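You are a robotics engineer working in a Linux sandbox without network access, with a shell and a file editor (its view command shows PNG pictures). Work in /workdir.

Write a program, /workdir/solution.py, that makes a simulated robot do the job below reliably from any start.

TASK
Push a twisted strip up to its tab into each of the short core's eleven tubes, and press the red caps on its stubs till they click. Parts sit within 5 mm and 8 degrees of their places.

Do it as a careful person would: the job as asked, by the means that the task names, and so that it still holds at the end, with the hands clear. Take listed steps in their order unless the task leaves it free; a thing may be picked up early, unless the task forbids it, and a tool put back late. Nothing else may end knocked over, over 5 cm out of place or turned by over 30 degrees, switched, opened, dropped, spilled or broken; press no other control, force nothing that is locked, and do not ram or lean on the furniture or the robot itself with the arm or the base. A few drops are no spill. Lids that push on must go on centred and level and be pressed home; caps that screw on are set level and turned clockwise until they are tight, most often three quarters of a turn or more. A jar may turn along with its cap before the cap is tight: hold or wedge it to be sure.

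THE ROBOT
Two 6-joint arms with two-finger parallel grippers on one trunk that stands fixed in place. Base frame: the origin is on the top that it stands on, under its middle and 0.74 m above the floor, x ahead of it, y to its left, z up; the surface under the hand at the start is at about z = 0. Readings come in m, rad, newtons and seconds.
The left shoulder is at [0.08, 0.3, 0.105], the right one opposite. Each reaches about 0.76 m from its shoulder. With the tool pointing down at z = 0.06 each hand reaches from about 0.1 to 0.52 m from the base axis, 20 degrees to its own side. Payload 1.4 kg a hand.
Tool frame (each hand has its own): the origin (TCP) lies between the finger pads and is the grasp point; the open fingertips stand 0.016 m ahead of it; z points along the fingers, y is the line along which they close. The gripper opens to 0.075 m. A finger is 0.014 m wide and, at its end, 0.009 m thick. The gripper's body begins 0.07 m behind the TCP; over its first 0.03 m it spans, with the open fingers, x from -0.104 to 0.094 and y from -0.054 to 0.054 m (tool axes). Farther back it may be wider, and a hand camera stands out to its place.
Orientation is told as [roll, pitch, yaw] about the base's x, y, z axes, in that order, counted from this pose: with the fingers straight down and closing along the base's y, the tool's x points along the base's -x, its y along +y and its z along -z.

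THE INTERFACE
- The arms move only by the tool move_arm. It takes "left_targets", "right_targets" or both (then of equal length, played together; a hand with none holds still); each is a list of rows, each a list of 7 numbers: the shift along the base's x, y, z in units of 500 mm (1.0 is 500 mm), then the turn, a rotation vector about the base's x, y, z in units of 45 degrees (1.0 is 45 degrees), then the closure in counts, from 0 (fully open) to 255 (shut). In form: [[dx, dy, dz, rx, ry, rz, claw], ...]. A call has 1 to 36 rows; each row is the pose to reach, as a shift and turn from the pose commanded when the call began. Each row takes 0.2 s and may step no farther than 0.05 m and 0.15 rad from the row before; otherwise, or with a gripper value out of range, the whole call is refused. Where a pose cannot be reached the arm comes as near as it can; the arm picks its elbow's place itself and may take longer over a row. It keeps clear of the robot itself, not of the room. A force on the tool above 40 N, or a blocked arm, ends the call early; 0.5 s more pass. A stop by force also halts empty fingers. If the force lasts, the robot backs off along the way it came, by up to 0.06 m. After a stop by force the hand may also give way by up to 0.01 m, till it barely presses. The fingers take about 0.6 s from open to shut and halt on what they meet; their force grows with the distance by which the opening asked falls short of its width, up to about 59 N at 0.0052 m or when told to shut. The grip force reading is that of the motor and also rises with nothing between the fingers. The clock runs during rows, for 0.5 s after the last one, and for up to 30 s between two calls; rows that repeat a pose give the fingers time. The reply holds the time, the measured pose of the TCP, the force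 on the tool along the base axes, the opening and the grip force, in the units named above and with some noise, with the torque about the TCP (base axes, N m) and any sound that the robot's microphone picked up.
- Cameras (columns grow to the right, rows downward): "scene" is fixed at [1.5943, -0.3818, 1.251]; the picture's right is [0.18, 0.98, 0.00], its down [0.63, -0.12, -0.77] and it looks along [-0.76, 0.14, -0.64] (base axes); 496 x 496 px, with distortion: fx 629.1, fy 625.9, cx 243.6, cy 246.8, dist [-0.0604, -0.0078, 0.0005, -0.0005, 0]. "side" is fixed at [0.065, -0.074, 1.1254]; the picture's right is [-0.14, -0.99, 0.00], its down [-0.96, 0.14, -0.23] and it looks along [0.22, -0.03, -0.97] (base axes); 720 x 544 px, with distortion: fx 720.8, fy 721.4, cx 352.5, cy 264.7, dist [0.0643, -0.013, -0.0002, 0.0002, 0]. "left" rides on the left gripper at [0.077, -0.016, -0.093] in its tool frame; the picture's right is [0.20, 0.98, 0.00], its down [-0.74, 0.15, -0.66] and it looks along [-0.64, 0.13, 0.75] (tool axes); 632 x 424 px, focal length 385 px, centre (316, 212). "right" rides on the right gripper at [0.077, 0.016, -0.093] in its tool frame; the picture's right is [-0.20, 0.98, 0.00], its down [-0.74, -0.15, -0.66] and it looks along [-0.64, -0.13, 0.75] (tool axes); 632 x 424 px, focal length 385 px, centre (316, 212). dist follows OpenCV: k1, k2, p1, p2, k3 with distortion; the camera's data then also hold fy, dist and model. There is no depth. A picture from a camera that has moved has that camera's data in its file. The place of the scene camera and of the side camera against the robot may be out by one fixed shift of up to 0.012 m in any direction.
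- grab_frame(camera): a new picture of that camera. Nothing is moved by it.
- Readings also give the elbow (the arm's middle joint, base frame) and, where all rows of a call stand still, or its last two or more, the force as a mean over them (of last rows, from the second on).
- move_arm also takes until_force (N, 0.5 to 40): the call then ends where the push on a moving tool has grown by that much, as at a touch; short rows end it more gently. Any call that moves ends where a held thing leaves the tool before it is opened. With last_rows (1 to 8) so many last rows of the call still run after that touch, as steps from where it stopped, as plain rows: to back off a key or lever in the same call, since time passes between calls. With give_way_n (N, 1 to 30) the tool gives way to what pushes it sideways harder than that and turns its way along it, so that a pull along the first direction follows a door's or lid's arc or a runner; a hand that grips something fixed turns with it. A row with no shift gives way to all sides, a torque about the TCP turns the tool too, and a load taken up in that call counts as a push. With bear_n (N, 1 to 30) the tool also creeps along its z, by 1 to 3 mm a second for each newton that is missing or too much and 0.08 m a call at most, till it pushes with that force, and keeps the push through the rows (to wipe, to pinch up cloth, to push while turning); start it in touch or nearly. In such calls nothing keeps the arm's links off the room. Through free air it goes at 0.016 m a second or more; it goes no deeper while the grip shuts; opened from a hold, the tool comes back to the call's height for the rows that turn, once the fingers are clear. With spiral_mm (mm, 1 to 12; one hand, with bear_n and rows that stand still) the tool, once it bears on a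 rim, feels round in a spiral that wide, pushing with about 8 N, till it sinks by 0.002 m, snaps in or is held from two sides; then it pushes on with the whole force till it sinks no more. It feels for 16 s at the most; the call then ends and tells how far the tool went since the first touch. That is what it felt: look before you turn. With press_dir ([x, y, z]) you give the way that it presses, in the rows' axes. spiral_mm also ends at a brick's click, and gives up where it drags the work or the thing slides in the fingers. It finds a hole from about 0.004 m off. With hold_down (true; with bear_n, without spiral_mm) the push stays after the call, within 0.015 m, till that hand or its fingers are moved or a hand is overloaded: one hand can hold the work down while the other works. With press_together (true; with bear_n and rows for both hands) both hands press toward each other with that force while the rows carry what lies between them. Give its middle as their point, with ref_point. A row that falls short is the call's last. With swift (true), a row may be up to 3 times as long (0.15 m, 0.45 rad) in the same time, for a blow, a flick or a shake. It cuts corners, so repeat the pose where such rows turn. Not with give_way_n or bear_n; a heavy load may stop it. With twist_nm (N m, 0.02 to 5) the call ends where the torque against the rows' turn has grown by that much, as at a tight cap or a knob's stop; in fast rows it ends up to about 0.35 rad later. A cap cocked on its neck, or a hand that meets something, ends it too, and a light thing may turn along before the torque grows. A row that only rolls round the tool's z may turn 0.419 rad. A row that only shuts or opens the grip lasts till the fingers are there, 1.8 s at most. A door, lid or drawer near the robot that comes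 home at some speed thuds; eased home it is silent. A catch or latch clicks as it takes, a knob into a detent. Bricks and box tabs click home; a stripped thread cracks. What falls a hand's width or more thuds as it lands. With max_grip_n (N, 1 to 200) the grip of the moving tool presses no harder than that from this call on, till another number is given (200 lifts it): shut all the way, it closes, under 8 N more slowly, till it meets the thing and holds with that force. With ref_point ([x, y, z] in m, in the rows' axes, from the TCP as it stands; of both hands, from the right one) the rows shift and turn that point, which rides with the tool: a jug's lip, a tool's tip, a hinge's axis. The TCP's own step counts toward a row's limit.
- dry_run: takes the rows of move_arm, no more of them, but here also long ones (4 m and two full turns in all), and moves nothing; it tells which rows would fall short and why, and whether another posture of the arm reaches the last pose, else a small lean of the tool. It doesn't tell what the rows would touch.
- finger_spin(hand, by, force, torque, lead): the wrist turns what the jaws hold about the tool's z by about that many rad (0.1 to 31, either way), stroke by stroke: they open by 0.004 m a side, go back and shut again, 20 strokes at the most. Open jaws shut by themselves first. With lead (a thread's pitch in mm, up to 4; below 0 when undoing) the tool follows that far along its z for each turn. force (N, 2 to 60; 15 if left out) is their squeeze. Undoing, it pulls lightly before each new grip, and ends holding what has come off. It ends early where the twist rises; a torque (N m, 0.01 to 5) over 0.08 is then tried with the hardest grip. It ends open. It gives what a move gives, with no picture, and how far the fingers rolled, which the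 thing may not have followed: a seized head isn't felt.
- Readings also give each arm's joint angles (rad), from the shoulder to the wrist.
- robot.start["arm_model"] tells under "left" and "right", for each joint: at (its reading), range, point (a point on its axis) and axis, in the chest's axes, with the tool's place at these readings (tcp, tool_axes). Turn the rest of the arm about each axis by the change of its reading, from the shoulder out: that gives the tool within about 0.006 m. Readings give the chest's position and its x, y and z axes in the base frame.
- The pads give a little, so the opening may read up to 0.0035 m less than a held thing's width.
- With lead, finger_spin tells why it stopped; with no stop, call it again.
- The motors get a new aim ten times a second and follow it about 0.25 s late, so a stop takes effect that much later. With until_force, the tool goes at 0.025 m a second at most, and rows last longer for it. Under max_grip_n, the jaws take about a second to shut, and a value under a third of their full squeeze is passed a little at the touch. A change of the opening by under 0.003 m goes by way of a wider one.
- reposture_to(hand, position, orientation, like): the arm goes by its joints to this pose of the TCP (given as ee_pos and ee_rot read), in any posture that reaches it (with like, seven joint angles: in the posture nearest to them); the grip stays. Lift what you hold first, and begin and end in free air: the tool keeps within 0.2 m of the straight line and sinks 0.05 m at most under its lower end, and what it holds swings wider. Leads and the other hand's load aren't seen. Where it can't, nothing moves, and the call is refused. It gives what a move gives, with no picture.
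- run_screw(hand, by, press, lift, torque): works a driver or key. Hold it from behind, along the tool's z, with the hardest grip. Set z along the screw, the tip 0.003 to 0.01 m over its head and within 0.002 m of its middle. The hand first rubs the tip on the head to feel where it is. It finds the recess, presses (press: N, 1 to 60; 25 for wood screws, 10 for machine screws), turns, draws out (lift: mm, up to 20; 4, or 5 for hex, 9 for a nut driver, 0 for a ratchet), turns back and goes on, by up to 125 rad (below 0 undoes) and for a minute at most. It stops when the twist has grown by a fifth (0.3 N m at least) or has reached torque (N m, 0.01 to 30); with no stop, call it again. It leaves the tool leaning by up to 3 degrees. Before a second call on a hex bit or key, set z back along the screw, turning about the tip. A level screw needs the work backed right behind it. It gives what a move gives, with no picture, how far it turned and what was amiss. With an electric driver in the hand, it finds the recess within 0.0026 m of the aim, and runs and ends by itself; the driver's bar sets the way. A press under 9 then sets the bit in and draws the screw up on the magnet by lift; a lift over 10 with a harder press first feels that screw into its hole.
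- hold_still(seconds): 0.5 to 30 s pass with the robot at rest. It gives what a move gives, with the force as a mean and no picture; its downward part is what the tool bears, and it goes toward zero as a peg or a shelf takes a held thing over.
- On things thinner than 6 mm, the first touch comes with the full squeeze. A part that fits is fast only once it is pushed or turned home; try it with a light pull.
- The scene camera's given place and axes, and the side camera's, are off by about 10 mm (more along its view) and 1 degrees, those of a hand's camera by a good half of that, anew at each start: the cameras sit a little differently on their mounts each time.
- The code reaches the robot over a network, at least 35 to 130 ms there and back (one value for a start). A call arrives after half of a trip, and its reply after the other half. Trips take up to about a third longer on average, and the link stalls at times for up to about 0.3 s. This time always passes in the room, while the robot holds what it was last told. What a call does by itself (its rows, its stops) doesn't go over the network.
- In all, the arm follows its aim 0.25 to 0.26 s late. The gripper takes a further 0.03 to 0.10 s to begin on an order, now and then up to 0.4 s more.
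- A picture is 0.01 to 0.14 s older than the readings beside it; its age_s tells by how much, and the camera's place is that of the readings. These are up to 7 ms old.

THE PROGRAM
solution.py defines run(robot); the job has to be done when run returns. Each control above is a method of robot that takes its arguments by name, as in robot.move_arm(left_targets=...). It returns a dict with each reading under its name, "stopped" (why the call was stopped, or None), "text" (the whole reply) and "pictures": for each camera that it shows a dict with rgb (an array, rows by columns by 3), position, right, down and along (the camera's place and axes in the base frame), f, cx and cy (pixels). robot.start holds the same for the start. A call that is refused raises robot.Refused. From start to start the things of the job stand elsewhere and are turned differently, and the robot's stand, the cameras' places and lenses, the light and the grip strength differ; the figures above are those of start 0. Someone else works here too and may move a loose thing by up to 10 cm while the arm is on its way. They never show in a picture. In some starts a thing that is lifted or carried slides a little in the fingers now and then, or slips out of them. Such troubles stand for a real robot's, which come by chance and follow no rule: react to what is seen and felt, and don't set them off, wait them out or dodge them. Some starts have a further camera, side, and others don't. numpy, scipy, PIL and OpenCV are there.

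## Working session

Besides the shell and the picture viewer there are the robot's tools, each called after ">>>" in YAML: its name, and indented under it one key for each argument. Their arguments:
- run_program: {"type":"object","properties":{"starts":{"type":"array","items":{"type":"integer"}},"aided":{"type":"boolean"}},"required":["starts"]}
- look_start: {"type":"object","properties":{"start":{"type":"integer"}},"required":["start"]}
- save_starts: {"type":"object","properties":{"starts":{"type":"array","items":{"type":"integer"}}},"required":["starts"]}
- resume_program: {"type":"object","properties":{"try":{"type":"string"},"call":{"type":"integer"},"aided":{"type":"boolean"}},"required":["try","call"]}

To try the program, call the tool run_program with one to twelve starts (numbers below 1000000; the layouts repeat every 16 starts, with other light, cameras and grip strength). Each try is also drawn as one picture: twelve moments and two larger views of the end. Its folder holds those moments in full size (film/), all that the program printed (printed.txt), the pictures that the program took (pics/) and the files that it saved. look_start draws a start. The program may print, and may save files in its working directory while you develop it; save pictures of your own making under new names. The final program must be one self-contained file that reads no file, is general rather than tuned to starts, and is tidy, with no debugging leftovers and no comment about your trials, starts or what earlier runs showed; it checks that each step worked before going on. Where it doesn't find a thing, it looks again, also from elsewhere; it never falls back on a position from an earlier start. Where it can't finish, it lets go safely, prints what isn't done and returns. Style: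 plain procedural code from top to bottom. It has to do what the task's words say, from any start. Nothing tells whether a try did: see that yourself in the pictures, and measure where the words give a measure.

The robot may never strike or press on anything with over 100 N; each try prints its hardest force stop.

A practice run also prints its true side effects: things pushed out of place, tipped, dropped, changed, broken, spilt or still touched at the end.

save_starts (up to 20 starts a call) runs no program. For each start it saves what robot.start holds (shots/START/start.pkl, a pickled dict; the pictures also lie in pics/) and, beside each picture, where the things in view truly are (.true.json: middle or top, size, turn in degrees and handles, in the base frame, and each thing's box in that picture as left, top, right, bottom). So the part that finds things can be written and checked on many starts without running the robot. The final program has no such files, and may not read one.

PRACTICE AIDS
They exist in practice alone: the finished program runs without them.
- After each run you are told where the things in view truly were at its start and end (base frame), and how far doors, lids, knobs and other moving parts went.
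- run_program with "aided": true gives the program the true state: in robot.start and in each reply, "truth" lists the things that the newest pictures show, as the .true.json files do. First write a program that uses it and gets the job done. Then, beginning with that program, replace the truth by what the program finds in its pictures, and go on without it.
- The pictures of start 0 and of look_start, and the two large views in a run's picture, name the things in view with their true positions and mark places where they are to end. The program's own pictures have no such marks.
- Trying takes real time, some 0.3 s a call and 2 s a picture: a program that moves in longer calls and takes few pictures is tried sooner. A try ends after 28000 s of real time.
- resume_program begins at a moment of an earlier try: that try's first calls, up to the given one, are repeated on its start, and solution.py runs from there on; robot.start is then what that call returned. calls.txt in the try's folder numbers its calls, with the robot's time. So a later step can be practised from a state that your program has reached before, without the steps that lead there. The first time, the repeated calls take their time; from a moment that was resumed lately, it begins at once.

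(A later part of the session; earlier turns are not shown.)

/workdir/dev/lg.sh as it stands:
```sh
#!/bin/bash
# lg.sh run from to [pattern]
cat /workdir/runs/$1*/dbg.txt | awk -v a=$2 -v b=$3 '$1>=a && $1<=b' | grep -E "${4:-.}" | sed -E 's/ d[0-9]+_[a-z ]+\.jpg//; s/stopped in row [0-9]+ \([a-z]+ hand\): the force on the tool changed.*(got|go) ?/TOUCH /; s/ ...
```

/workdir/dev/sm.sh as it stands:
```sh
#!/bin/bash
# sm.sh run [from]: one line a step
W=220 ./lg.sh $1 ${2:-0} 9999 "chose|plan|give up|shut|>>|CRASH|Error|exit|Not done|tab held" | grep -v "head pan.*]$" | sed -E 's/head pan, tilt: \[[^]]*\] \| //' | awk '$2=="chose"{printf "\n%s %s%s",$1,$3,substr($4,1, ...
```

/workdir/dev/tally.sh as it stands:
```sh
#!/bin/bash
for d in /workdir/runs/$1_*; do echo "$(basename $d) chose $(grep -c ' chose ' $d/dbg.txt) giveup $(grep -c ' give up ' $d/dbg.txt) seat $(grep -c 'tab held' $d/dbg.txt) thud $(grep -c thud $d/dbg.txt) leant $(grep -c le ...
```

>>> run_program:
  starts: [117,120,118,119,122,123,128,113,115,109,111,133]
  aided: true

```text
start 117: the program ran to its end; ended at 1586 s after 879 calls; force stops 0; side effects: none; picture: runs/042_start117/film.png
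truly, at the start (base frame, m): tabbed strip middle [0.309, 0.477, 0.03], turned 0.0 degrees; tabbed strip middle [0.182, 0.242, 0.009], turned -100.0 degrees; tabbed strip middle [0.309, 0.411, 0.03], turned 0.0 degrees; tabbed strip middle [0.186, 0.412, 0.009], turned 90.0 degrees; tabbed strip middle [0.228, 0.544, 0.009], turned 6.0 degrees; tabbed strip middle [0.292, 0.054, 0.009], turned -95.0 degrees; tabbed strip middle [0.162, 0.034, 0.009], turned -32.0 degrees; tabbed strip middle [0.173, -0.091, 0.01], turned -160.0 degrees; tabbed strip middle [0.201, -0.136, 0.019], turned -13.0 degrees; tabbed strip middle [0.307, -0.347, 0.01], turned 45.0 degrees; tabbed strip middle [0.309, -0.256, 0.03], turned 0.0 degrees; red dust cap middle [0.167, 0.055, 0.01], turned 141.0 degrees; red dust cap middle [0.287, 0.182, 0.01], turned -26.0 degrees; leaflet middle [0.579, 0.076, 0.133], turned -91.0 degrees
truly, at the end (base frame, m): tabbed strip middle [0.359, 0.206, 0.043], turned 0.0 degrees; tabbed strip middle [0.359, 0.012, 0.043], turned -1.0 degrees; tabbed strip middle [0.359, 0.179, 0.043], turned 0.0 degrees; tabbed strip middle [0.359, -0.017, 0.043], turned -1.0 degrees; tabbed strip middle [0.359, 0.236, 0.043], turned 0.0 degrees; tabbed strip middle [0.162, -0.267, 0.01], turned -86.0 degrees; tabbed strip middle [0.359, 0.152, 0.043], turned 0.0 degrees; tabbed strip middle [0.359, 0.124, 0.043], turned -1.0 degrees; tabbed strip middle [0.359, 0.095, 0.043], turned -1.0 degrees; tabbed strip middle [0.359, 0.039, 0.043], turned -1.0 degrees; tabbed strip middle [0.359, 0.067, 0.043], turned 0.0 degrees; red dust cap middle [0.365, 0.23, 0.081], turned 167.0 degrees; red dust cap middle [0.365, -0.04, 0.081], turned -21.0 degrees; leaflet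 middle [0.579, 0.076, 0.133], turned -91.0 degrees

start 120: the program ran to its end; ended at 1496 s after 788 calls; force stops 0; side effects: none; picture: runs/042_start120/film.png
truly, at the start (base frame, m): tabbed strip middle [0.279, 0.099, 0.015], turned -100.0 degrees; tabbed strip middle [0.309, 0.244, 0.03], turned 0.0 degrees; tabbed strip middle [0.309, 0.211, 0.03], turned 0.0 degrees; tabbed strip middle [0.127, 0.029, 0.009], turned 95.0 degrees; tabbed strip middle [0.259, -0.065, 0.009], turned -117.0 degrees; tabbed strip middle [0.304, 0.323, 0.009], turned 169.0 degrees; tabbed strip middle [0.198, -0.434, 0.01], turned -90.0 degrees; tabbed strip middle [0.226, -0.226, 0.01], turned 32.0 degrees; tabbed strip middle [0.309, -0.39, 0.03], turned 0.0 degrees; tabbed strip middle [0.309, -0.423, 0.03], turned 0.0 degrees; tabbed strip middle [0.344, -0.528, 0.01], turned -178.0 degrees; red dust cap middle [0.171, 0.199, 0.01], turned -179.0 degrees; red dust cap middle [0.24, -0.053, 0.01], turned -10.0 degrees; leaflet middle [0.576, -0.121, 0.133], turned -92.0 degrees
truly, at the end (base frame, m): tabbed strip middle [0.359, 0.034, 0.043], turned 0.0 degrees; tabbed strip middle [0.358, -0.077, 0.043], turned 0.0 degrees; tabbed strip middle [0.359, 0.006, 0.043], turned 0.0 degrees; tabbed strip middle [0.359, -0.19, 0.043], turned 0.0 degrees; tabbed strip middle [0.359, -0.049, 0.043], turned 0.0 degrees; tabbed strip middle [0.359, -0.133, 0.043], turned 0.0 degrees; tabbed strip middle [0.359, -0.162, 0.043], turned 0.0 degrees; tabbed strip middle [0.359, -0.022, 0.043], turned 0.0 degrees; tabbed strip middle [0.359, -0.245, 0.043], turned 0.0 degrees; tabbed strip middle [0.358, -0.217, 0.043], turned 0.0 degrees; tabbed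 strip middle [0.359, -0.105, 0.043], turned 0.0 degrees; red dust cap middle [0.365, 0.03, 0.081], turned 150.0 degrees; red dust cap middle [0.365, -0.24, 0.081], turned -27.0 degrees; leaflet middle [0.576, -0.121, 0.133], turned -92.0 degrees

start 118: the program ran to its end; ended at 1370 s after 823 calls; force stops 3, the hardest at 55 N; side effects: none; picture: runs/042_start118/film.png
truly, at the start (base frame, m): tabbed strip middle [0.37, 0.295, 0.013], turned -104.0 degrees; tabbed strip middle [0.359, 0.194, 0.03], turned 0.0 degrees; tabbed strip middle [0.303, 0.316, 0.009], turned 117.0 degrees; tabbed strip middle [0.359, 0.128, 0.03], turned 0.0 degrees; tabbed strip middle [0.231, 0.015, 0.009], turned -46.0 degrees; tabbed strip middle [0.323, 0.024, 0.015], turned 85.0 degrees; tabbed strip middle [0.289, -0.105, 0.009], turned 178.0 degrees; tabbed strip middle [0.359, -0.407, 0.03], turned 0.0 degrees; tabbed strip middle [0.293, -0.598, 0.009], turned -146.0 degrees; tabbed strip middle [0.359, -0.473, 0.03], turned 0.0 degrees; tabbed strip middle [0.275, -0.283, 0.01], turned -129.0 degrees; red dust cap middle [0.198, -0.155, 0.01], turned -161.0 degrees; red dust cap middle [0.228, -0.416, 0.01], turned -140.0 degrees; leaflet middle [0.627, -0.171, 0.133], turned -92.0 degrees
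truly, at the end (base frame, m): tabbed strip middle [0.407, -0.043, 0.043], turned 1.0 degrees; tabbed strip middle [0.409, -0.07, 0.043], turned 0.0 degrees; tabbed strip middle [0.408, -0.015, 0.043], turned 0.0 degrees; tabbed strip middle [0.409, -0.099, 0.043], turned 0.0 degrees; tabbed strip middle [0.409, -0.239, 0.043], turned 0.0 degrees; tabbed strip middle [0.409, -0.156, 0.043], turned 0.0 degrees; tabbed strip middle [0.407, -0.128, 0.043], turned 0.0 degrees; tabbed strip middle [0.409, -0.267, 0.043], turned 0.0 degrees; tabbed strip middle [0.407, -0.211, 0.043], turned 1.0 degrees; tabbed strip middle [0.409, -0.295, 0.043], turned 1.0 degrees; tabbed strip middle [0.409, -0.183, 0.043], turned 0.0 degrees; red dust cap middle [0.415, -0.02, 0.081], turned -174.0 degrees; red dust cap middle [0.415, -0.29, 0.081], turned -139.0 degrees; leaflet middle [0.627, -0.171, 0.133], turned -92.0 degrees

start 119: the program ran to its end; ended at 1349 s after 795 calls; force stops 0; side effects: none; picture: runs/042_start119/film.png
truly, at the start (base frame, m): tabbed strip middle [0.194, 0.126, 0.009], turned 91.0 degrees; tabbed strip middle [0.325, 0.272, 0.012], turned -51.0 degrees; tabbed strip middle [0.359, 0.161, 0.03], turned 0.0 degrees; tabbed strip middle [0.347, 0.008, 0.015], turned 89.0 degrees; tabbed strip middle [0.255, -0.155, 0.009], turned -155.0 degrees; tabbed strip middle [0.238, -0.017, 0.009], turned 97.0 degrees; tabbed strip middle [0.191, -0.378, 0.009], turned -3.0 degrees; tabbed strip middle [0.359, -0.407, 0.03], turned 0.0 degrees; tabbed strip middle [0.253, -0.255, 0.01], turned 3.0 degrees; tabbed strip middle [0.359, -0.473, 0.03], turned 0.0 degrees; tabbed strip middle [0.405, -0.565, 0.009], turned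 46.0 degrees; red dust cap middle [0.133, -0.098, 0.01], turned 2.0 degrees; red dust cap middle [0.289, -0.303, 0.01], turned 29.0 degrees; leaflet middle [0.635, -0.147, 0.133], turned -90.0 degrees
truly, at the end (base frame, m): tabbed strip middle [0.408, -0.071, 0.043], turned 0.0 degrees; tabbed strip middle [0.409, -0.014, 0.043], turned 0.0 degrees; tabbed strip middle [0.409, -0.1, 0.043], turned 0.0 degrees; tabbed strip middle [0.409, -0.127, 0.043], turned 0.0 degrees; tabbed strip middle [0.409, -0.154, 0.043], turned 0.0 degrees; tabbed strip middle [0.409, -0.21, 0.043], turned 0.0 degrees; tabbed strip middle [0.409, -0.043, 0.043], turned 0.0 degrees; tabbed strip middle [0.409, -0.239, 0.043], turned 0.0 degrees; tabbed strip middle [0.409, -0.266, 0.043], turned 0.0 degrees; tabbed strip middle [0.409, -0.294, 0.043], turned 0.0 degrees; tabbed strip middle [0.409, -0.182, 0.043], turned 0.0 degrees; red dust cap middle [0.415, -0.02, 0.081], turned -28.0 degrees; red dust cap middle [0.415, -0.29, 0.081], turned 29.0 degrees; leaflet middle [0.635, -0.147, 0.133], turned -90.0 degrees

start 122: the program ran to its end; ended at 1253 s after 710 calls; force stops 0; side effects: none; picture: runs/042_start122/film.png
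truly, at the start (base frame, m): tabbed strip middle [0.206, 0.36, 0.009], turned -103.0 degrees; tabbed strip middle [0.353, 0.342, 0.009], turned -1.0 degrees; tabbed strip middle [0.162, 0.148, 0.009], turned 86.0 degrees; tabbed strip middle [0.365, 0.214, 0.026], turned 178.0 degrees; tabbed strip middle [0.309, 0.145, 0.03], turned 0.0 degrees; tabbed strip middle [0.309, 0.112, 0.03], turned 0.0 degrees; tabbed strip middle [0.145, -0.037, 0.009], turned 152.0 degrees; tabbed strip middle [0.204, -0.111, 0.009], turned 167.0 degrees; tabbed strip middle [0.267, -0.031, 0.01], turned 104.0 degrees; tabbed strip middle [0.236, -0.237, 0.01], turned 44.0 degrees; tabbed strip middle [0.303, -0.541, 0.01], turned -163.0 degrees; red dust cap middle [0.158, -0.08, 0.01], turned 65.0 degrees; red dust cap middle [0.251, -0.158, 0.01], turned 162.0 degrees; leaflet middle [0.586, -0.112, 0.133], turned -90.0 degrees
truly, at the end (base frame, m): tabbed strip middle [0.357, -0.021, 0.043], turned 0.0 degrees; tabbed strip middle [0.359, -0.049, 0.043], turned 0.0 degrees; tabbed strip middle [0.359, -0.16, 0.043], turned 0.0 degrees; tabbed strip middle [0.357, 0.008, 0.043], turned 0.0 degrees; tabbed strip middle [0.359, -0.077, 0.043], turned 0.0 degrees; tabbed strip middle [0.359, -0.188, 0.043], turned 0.0 degrees; tabbed strip middle [0.359, -0.245, 0.043], turned 0.0 degrees; tabbed strip middle [0.359, -0.133, 0.043], turned 0.0 degrees; tabbed strip middle [0.359, -0.217, 0.043], turned 1.0 degrees; tabbed strip middle [0.357, 0.036, 0.043], turned 0.0 degrees; tabbed strip middle [0.359, -0.105, 0.043], turned 0.0 degrees; red dust cap middle [0.365, -0.24, 0.081], turned 34.0 degrees; red dust cap middle [0.365, 0.03, 0.081], turned 162.0 degrees; leaflet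 middle [0.586, -0.112, 0.133], turned -90.0 degrees

start 123: the program ran to its end; ended at 1684 s after 1000 calls; force stops 0; side effects: none; picture: runs/042_start123/film.png
truly, at the start (base frame, m): tabbed strip middle [0.359, 0.227, 0.03], turned 0.0 degrees; tabbed strip middle [0.359, 0.194, 0.03], turned 0.0 degrees; tabbed strip middle [0.285, 0.324, 0.009], turned 33.0 degrees; tabbed strip middle [0.302, -0.111, 0.009], turned 81.0 degrees; tabbed strip middle [0.359, 0.095, 0.03], turned 0.0 degrees; tabbed strip middle [0.249, 0.08, 0.009], turned -88.0 degrees; tabbed strip middle [0.359, -0.374, 0.03], turned 0.0 degrees; tabbed strip middle [0.244, -0.174, 0.009], turned -125.0 degrees; tabbed strip middle [0.359, -0.44, 0.03], turned 0.0 degrees; tabbed strip middle [0.296, -0.608, 0.009], turned 147.0 degrees; tabbed strip middle [0.216, -0.419, 0.01], turned -114.0 degrees; red dust cap middle [0.254, -0.057, 0.01], turned -163.0 degrees; red dust cap middle [0.277, -0.258, 0.01], turned -137.0 degrees; leaflet middle [0.634, -0.073, 0.133], turned -90.0 degrees
truly, at the end (base frame, m): tabbed strip middle [0.409, -0.071, 0.043], turned -1.0 degrees; tabbed strip middle [0.409, -0.1, 0.043], turned 0.0 degrees; tabbed strip middle [0.409, -0.043, 0.043], turned 0.0 degrees; tabbed strip middle [0.408, -0.211, 0.043], turned 0.0 degrees; tabbed strip middle [0.409, -0.128, 0.043], turned 0.0 degrees; tabbed strip middle [0.409, -0.015, 0.043], turned 0.0 degrees; tabbed strip middle [0.408, -0.267, 0.043], turned 0.0 degrees; tabbed strip middle [0.409, -0.156, 0.043], turned 0.0 degrees; tabbed strip middle [0.409, -0.295, 0.043], turned 0.0 degrees; tabbed strip middle [0.409, -0.183, 0.043], turned 0.0 degrees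; tabbed strip middle [0.409, -0.239, 0.043], turned 0.0 degrees; red dust cap middle [0.415, -0.02, 0.081], turned 167.0 degrees; red dust cap middle [0.415, -0.29, 0.081], turned 10.0 degrees

start 128: the program ran to its end; ended at 1032 s after 622 calls; force stops 0; side effects: none; picture: runs/042_start128/film.png
truly, at the start (base frame, m): tabbed strip middle [0.434, 0.103, 0.024], turned 20.0 degrees; tabbed strip middle [0.198, 0.213, 0.009], turned 90.0 degrees; tabbed strip middle [0.321, 0.34, 0.009], turned 169.0 degrees; tabbed strip middle [0.306, -0.035, 0.009], turned -60.0 degrees; tabbed strip middle [0.158, 0.006, 0.009], turned 35.0 degrees; tabbed strip middle [0.264, 0.254, 0.017], turned 81.0 degrees; tabbed strip middle [0.381, -0.324, 0.03], turned 10.0 degrees; tabbed strip middle [0.349, -0.541, 0.01], turned -138.0 degrees; tabbed strip middle [0.359, -0.39, 0.03], turned 0.0 degrees; tabbed strip middle [0.359, -0.423, 0.03], turned 0.0 degrees; tabbed strip middle [0.212, -0.332, 0.01], turned 53.0 degrees; red dust cap middle [0.166, -0.22, 0.01], turned 118.0 degrees; red dust cap middle [0.166, -0.064, 0.01], turned 99.0 degrees; leaflet middle [0.633, -0.108, 0.133], turned -90.0 degrees
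truly, at the end (base frame, m): tabbed strip middle [0.409, 0.007, 0.043], turned 0.0 degrees; tabbed strip middle [0.409, -0.022, 0.043], turned 0.0 degrees; tabbed strip middle [0.409, 0.036, 0.043], turned 0.0 degrees; tabbed strip middle [0.409, -0.106, 0.043], turned 0.0 degrees; tabbed strip middle [0.409, -0.078, 0.043], turned 0.0 degrees; tabbed strip middle [0.409, -0.049, 0.043], turned 0.0 degrees; tabbed strip middle [0.409, -0.133, 0.043], turned 0.0 degrees; tabbed strip middle [0.409, -0.245, 0.043], turned 0.0 degrees; tabbed strip middle [0.408, -0.188, 0.043], turned 0.0 degrees; tabbed strip middle [0.409, -0.216, 0.043], turned 0.0 degrees; tabbed strip middle [0.409, -0.16, 0.043], turned 0.0 degrees; red dust cap middle [0.415, -0.24, 0.081], turned 132.0 degrees; red dust cap middle [0.415, 0.03, 0.081], turned 88.0 degrees

start 113: the program ran to its end; ended at 1539 s after 807 calls; force stops 1, the hardest at 42 N; side effects: none; picture: runs/042_start113/film.png
truly, at the start (base frame, m): tabbed strip middle [0.324, 0.162, 0.029], turned 119.0 degrees; tabbed strip middle [0.276, 0.272, 0.024], turned 25.0 degrees; tabbed strip middle [0.332, 0.363, 0.009], turned 12.0 degrees; tabbed strip middle [0.345, -0.107, 0.009], turned -84.0 degrees; tabbed strip middle [0.238, 0.045, 0.009], turned 20.0 degrees; tabbed strip middle [0.22, -0.066, 0.01], turned 12.0 degrees; tabbed strip middle [0.211, -0.21, 0.01], turned 141.0 degrees; tabbed strip middle [0.359, -0.357, 0.03], turned 0.0 degrees; tabbed strip middle [0.359, -0.39, 0.03], turned 0.0 degrees; tabbed strip middle [0.363, -0.518, 0.011], turned 113.0 degrees; tabbed strip middle [0.205, -0.342, 0.01], turned 42.0 degrees; red dust cap middle [0.448, 0.174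, 0.01], turned -25.0 degrees; red dust cap middle [0.234, -0.117, 0.01], turned 1.0 degrees; leaflet middle [0.633, -0.081, 0.133], turned -91.0 degrees
truly, at the end (base frame, m): tabbed strip middle [0.409, -0.077, 0.043], turned 0.0 degrees; tabbed strip middle [0.408, -0.021, 0.043], turned -1.0 degrees; tabbed strip middle [0.409, -0.05, 0.043], turned 0.0 degrees; tabbed strip middle [0.345, -0.107, 0.009], turned -84.0 degrees; tabbed strip middle [0.409, -0.133, 0.043], turned 1.0 degrees; tabbed strip middle [0.409, -0.162, 0.043], turned 0.0 degrees; tabbed strip middle [0.409, -0.189, 0.043], turned 1.0 degrees; tabbed strip middle [0.409, -0.217, 0.043], turned 1.0 degrees; tabbed strip middle [0.409, -0.244, 0.043], turned 0.0 degrees; tabbed strip middle [0.409, -0.105, 0.043], turned 1.0 degrees; tabbed strip middle [0.409, 0.006, 0.043], turned 0.0 degrees; red dust cap middle [0.415, 0.03, 0.081], turned -24.0 degrees; red dust cap middle [0.415, -0.24, 0.081], turned -28.0 degrees

start 115: the program ran to its end; ended at 1411 s after 713 calls; force stops 0; side effects: none; picture: runs/042_start115/film.png
truly, at the start (base frame, m): tabbed strip middle [0.282, 0.034, 0.009], turned 175.0 degrees; tabbed strip middle [0.257, 0.003, 0.009], turned -18.0 degrees; tabbed strip middle [0.285, 0.257, 0.027], turned -24.0 degrees; tabbed strip middle [0.344, 0.415, 0.009], turned -33.0 degrees; tabbed strip middle [0.191, 0.168, 0.009], turned -149.0 degrees; tabbed strip middle [0.359, 0.162, 0.03], turned 0.0 degrees; tabbed strip middle [0.359, -0.274, 0.03], turned 0.0 degrees; tabbed strip middle [0.207, -0.321, 0.013], turned 146.0 degrees; tabbed strip middle [0.221, -0.136, 0.01], turned -63.0 degrees; tabbed strip middle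 [0.322, -0.163, 0.009], turned 91.0 degrees; tabbed strip middle [0.325, -0.483, 0.01], turned -9.0 degrees; red dust cap middle [0.339, -0.087, 0.01], turned -2.0 degrees; red dust cap middle [0.293, -0.222, 0.01], turned 101.0 degrees; leaflet middle [0.632, -0.05, 0.133], turned -89.0 degrees
truly, at the end (base frame, m): tabbed strip middle [0.408, 0.001, 0.043], turned 1.0 degrees; tabbed strip middle [0.409, -0.111, 0.043], turned 1.0 degrees; tabbed strip middle [0.409, 0.056, 0.043], turned 0.0 degrees; tabbed strip middle [0.409, -0.055, 0.043], turned 0.0 degrees; tabbed strip middle [0.409, 0.028, 0.043], turned 0.0 degrees; tabbed strip middle [0.409, -0.026, 0.043], turned 0.0 degrees; tabbed strip middle [0.409, -0.167, 0.043], turned 0.0 degrees; tabbed strip middle [0.408, 0.085, 0.043], turned 0.0 degrees; tabbed strip middle [0.406, -0.083, 0.043], turned 0.0 degrees; tabbed strip middle [0.409, -0.14, 0.043], turned 0.0 degrees; tabbed strip middle [0.409, -0.195, 0.043], turned 0.0 degrees; red dust cap middle [0.415, 0.08, 0.081], turned -23.0 degrees; red dust cap middle [-0.044, -0.272, 0.012], turned -157.0 degrees

start 109: the program ran to its end; ended at 1525 s after 766 calls; force stops 0; side effects: none; picture: runs/042_start109/film.png
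truly, at the start (base frame, m): tabbed strip middle [0.355, 0.282, 0.009], turned -1.0 degrees; tabbed strip middle [0.368, 0.306, 0.009], turned 173.0 degrees; tabbed strip middle [0.359, 0.161, 0.03], turned 0.0 degrees; tabbed strip middle [0.194, 0.002, 0.009], turned -6.0 degrees; tabbed strip middle [0.359, 0.095, 0.03], turned 0.0 degrees; tabbed strip middle [0.359, 0.062, 0.03], turned 0.0 degrees; tabbed strip middle [0.242, -0.391, 0.009], turned -90.0 degrees; tabbed strip middle [0.228, -0.137, 0.009], turned 130.0 degrees; tabbed strip middle [0.268, -0.292, 0.009], turned -161.0 degrees; tabbed strip middle [0.359, -0.415, 0.018], turned -94.0 degrees; tabbed strip middle [0.393, -0.585, 0.01], turned -164.0 degrees; red dust cap middle [0.179, 0.03, 0.01], turned 28.0 degrees; red dust cap middle [0.332, -0.141, 0.01], turned -130.0 degrees; leaflet middle [0.627, -0.177, 0.133], turned -92.0 degrees
truly, at the end (base frame, m): tabbed strip middle [0.408, -0.072, 0.043], turned 1.0 degrees; tabbed strip middle [0.409, -0.043, 0.043], turned 1.0 degrees; tabbed strip middle [0.409, -0.099, 0.043], turned 1.0 degrees; tabbed strip middle [0.409, -0.156, 0.043], turned 0.0 degrees; tabbed strip middle [0.409, -0.211, 0.043], turned 0.0 degrees; tabbed strip middle [0.409, -0.239, 0.043], turned 0.0 degrees; tabbed strip middle [0.409, -0.268, 0.043], turned 0.0 degrees; tabbed strip middle [0.409, -0.295, 0.043], turned 0.0 degrees; tabbed strip middle [0.409, -0.127, 0.043], turned 0.0 degrees; tabbed strip middle [0.407, -0.016, 0.043], turned 0.0 degrees; tabbed strip middle [0.409, -0.184, 0.043], turned 0.0 degrees; red dust cap middle [0.415, -0.02, 0.081], turned 56.0 degrees; red dust cap middle [0.415, -0.29, 0.081], turned -146.0 degrees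; leaflet middle [0.627, -0.177, 0.133], turned -92.0 degrees

start 111: the program ran to its end; ended at 1319 s after 777 calls; force stops 0; side effects: none; picture: runs/042_start111/film.png
truly, at the start (base frame, m): tabbed strip middle [0.327, 0.544, 0.009], turned 29.0 degrees; tabbed strip middle [0.294, 0.228, 0.009], turned -4.0 degrees; tabbed strip middle [0.359, 0.361, 0.03], turned 0.0 degrees; tabbed strip middle [0.226, 0.156, 0.009], turned -17.0 degrees; tabbed strip middle [0.359, 0.295, 0.03], turned 0.0 degrees; tabbed strip middle [0.216, 0.334, 0.009], turned -71.0 degrees; tabbed strip middle [0.201, 0.045, 0.009], turned 170.0 degrees; tabbed strip middle [0.275, -0.176, 0.023], turned 168.0 degrees; tabbed strip middle [0.363, -0.411, 0.01], turned -84.0 degrees; tabbed strip middle [0.226, -0.275, 0.009], turned -112.0 degrees; tabbed strip middle [0.289, -0.098, 0.009], turned -154.0 degrees; red dust cap middle [0.301, 0.182, 0.01], turned 83.0 degrees; red dust cap middle [0.27, 0.004, 0.01], turned 121.0 degrees; leaflet middle [0.639, 0.045, 0.133], turned -90.0 degrees
truly, at the end (base frame, m): tabbed strip middle [0.409, 0.185, 0.043], turned -1.0 degrees; tabbed strip middle [0.408, -0.094, 0.043], turned 0.0 degrees; tabbed strip middle [0.409, 0.158, 0.043], turned 0.0 degrees; tabbed strip middle [0.409, 0.073, 0.043], turned -1.0 degrees; tabbed strip middle [0.409, 0.101, 0.043], turned 0.0 degrees; tabbed strip middle [0.408, 0.129, 0.043], turned -1.0 degrees; tabbed strip middle [0.409, 0.017, 0.043], turned 0.0 degrees; tabbed strip middle [0.409, -0.039, 0.043], turned -1.0 degrees; tabbed strip middle [0.408, 0.045, 0.043], turned 0.0 degrees; tabbed strip middle [0.409, -0.067, 0.043], turned 0.0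 degrees; tabbed strip middle [0.409, -0.011, 0.043], turned -1.0 degrees; red dust cap middle [0.415, -0.09, 0.081], turned 55.0 degrees; red dust cap middle [0.415, 0.18, 0.081], turned 137.0 degrees

start 133: the program ran to its end; ended at 1809 s after 1057 calls; force stops 0; side effects: none; picture: runs/042_start133/film.png
truly, at the start (base frame, m): tabbed strip middle [0.309, 0.477, 0.03], turned 0.0 degrees; tabbed strip middle [0.182, 0.242, 0.009], turned -100.0 degrees; tabbed strip middle [0.309, 0.411, 0.03], turned 0.0 degrees; tabbed strip middle [0.186, 0.412, 0.009], turned 90.0 degrees; tabbed strip middle [0.228, 0.544, 0.009], turned 6.0 degrees; tabbed strip middle [0.292, 0.054, 0.009], turned -95.0 degrees; tabbed strip middle [0.162, 0.034, 0.009], turned -32.0 degrees; tabbed strip middle [0.173, -0.091, 0.01], turned -160.0 degrees; tabbed strip middle [0.201, -0.136, 0.019], turned -13.0 degrees; tabbed strip middle [0.307, -0.347, 0.01], turned 45.0 degrees; tabbed strip middle [0.309, -0.256, 0.03], turned 0.0 degrees; red dust cap middle [0.167, 0.055, 0.01], turned 141.0 degrees; red dust cap middle [0.287, 0.182, 0.01], turned -26.0 degrees; leaflet middle [0.579, 0.076, 0.133], turned -91.0 degrees
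truly, at the end (base frame, m): tabbed strip middle [0.359, 0.179, 0.043], turned 0.0 degrees; tabbed strip middle [0.359, 0.04, 0.043], turned 0.0 degrees; tabbed strip middle [0.359, 0.208, 0.043], turned 0.0 degrees; tabbed strip middle [0.359, -0.016, 0.043], turned 0.0 degrees; tabbed strip middle [0.359, 0.235, 0.043], turned 0.0 degrees; tabbed strip middle [0.359, 0.124, 0.043], turned 0.0 degrees; tabbed strip middle [0.359, 0.095, 0.043], turned 0.0 degrees; tabbed strip middle [0.359, 0.151, 0.043], turned 0.0 degrees; tabbed strip middle [0.359, 0.011, 0.043], turned -1.0 degrees; tabbed strip middle [0.359, -0.044, 0.043], turned 0.0 degrees; tabbed strip middle [0.359, 0.068, 0.043], turned 0.0 degrees; red dust cap middle [0.365, 0.23, 0.081], turned -165.0 degrees; red dust cap middle [0.365, -0.04, 0.081], turned 3.0 degrees; leaflet middle [0.579, 0.076, 0.133], turned -91.0 degrees
```

```bash
cd /workdir/dev; ./tally.sh 042
```

```text
042_start109 chose 28 giveup 0 seat 21 thud 0 leant 1 
042_start111 chose 25 giveup 0 seat 21 thud 0 leant 0 
042_start113 chose 25 giveup 0 seat 20 thud 0 leant 0 Not done: tube 1 from the left has no strip. 
042_start115 chose 20 giveup 0 seat 13 thud 0 leant 0 Not done: the right stub has no cap. 
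042_start117 chose 28 giveup 0 seat 26 thud 0 leant 0 Not done: tube 11 from the left has no strip. 
042_start118 chose 21 giveup 1 seat 24 thud 0 leant 0 
042_start119 chose 20 giveup 1 seat 25 thud 0 leant 0 
042_start120 chose 29 giveup 1 seat 14 thud 0 leant 0 
042_start122 chose 17 giveup 0 seat 23 thud 0 leant 0 
042_start123 chose 33 giveup 3 seat 19 thud 0 leant 0 
042_start128 chose 16 giveup 0 seat 19 thud 0 leant 0 
042_start133 chose 28 giveup 0 seat 34 thud 0 leant 0 
```

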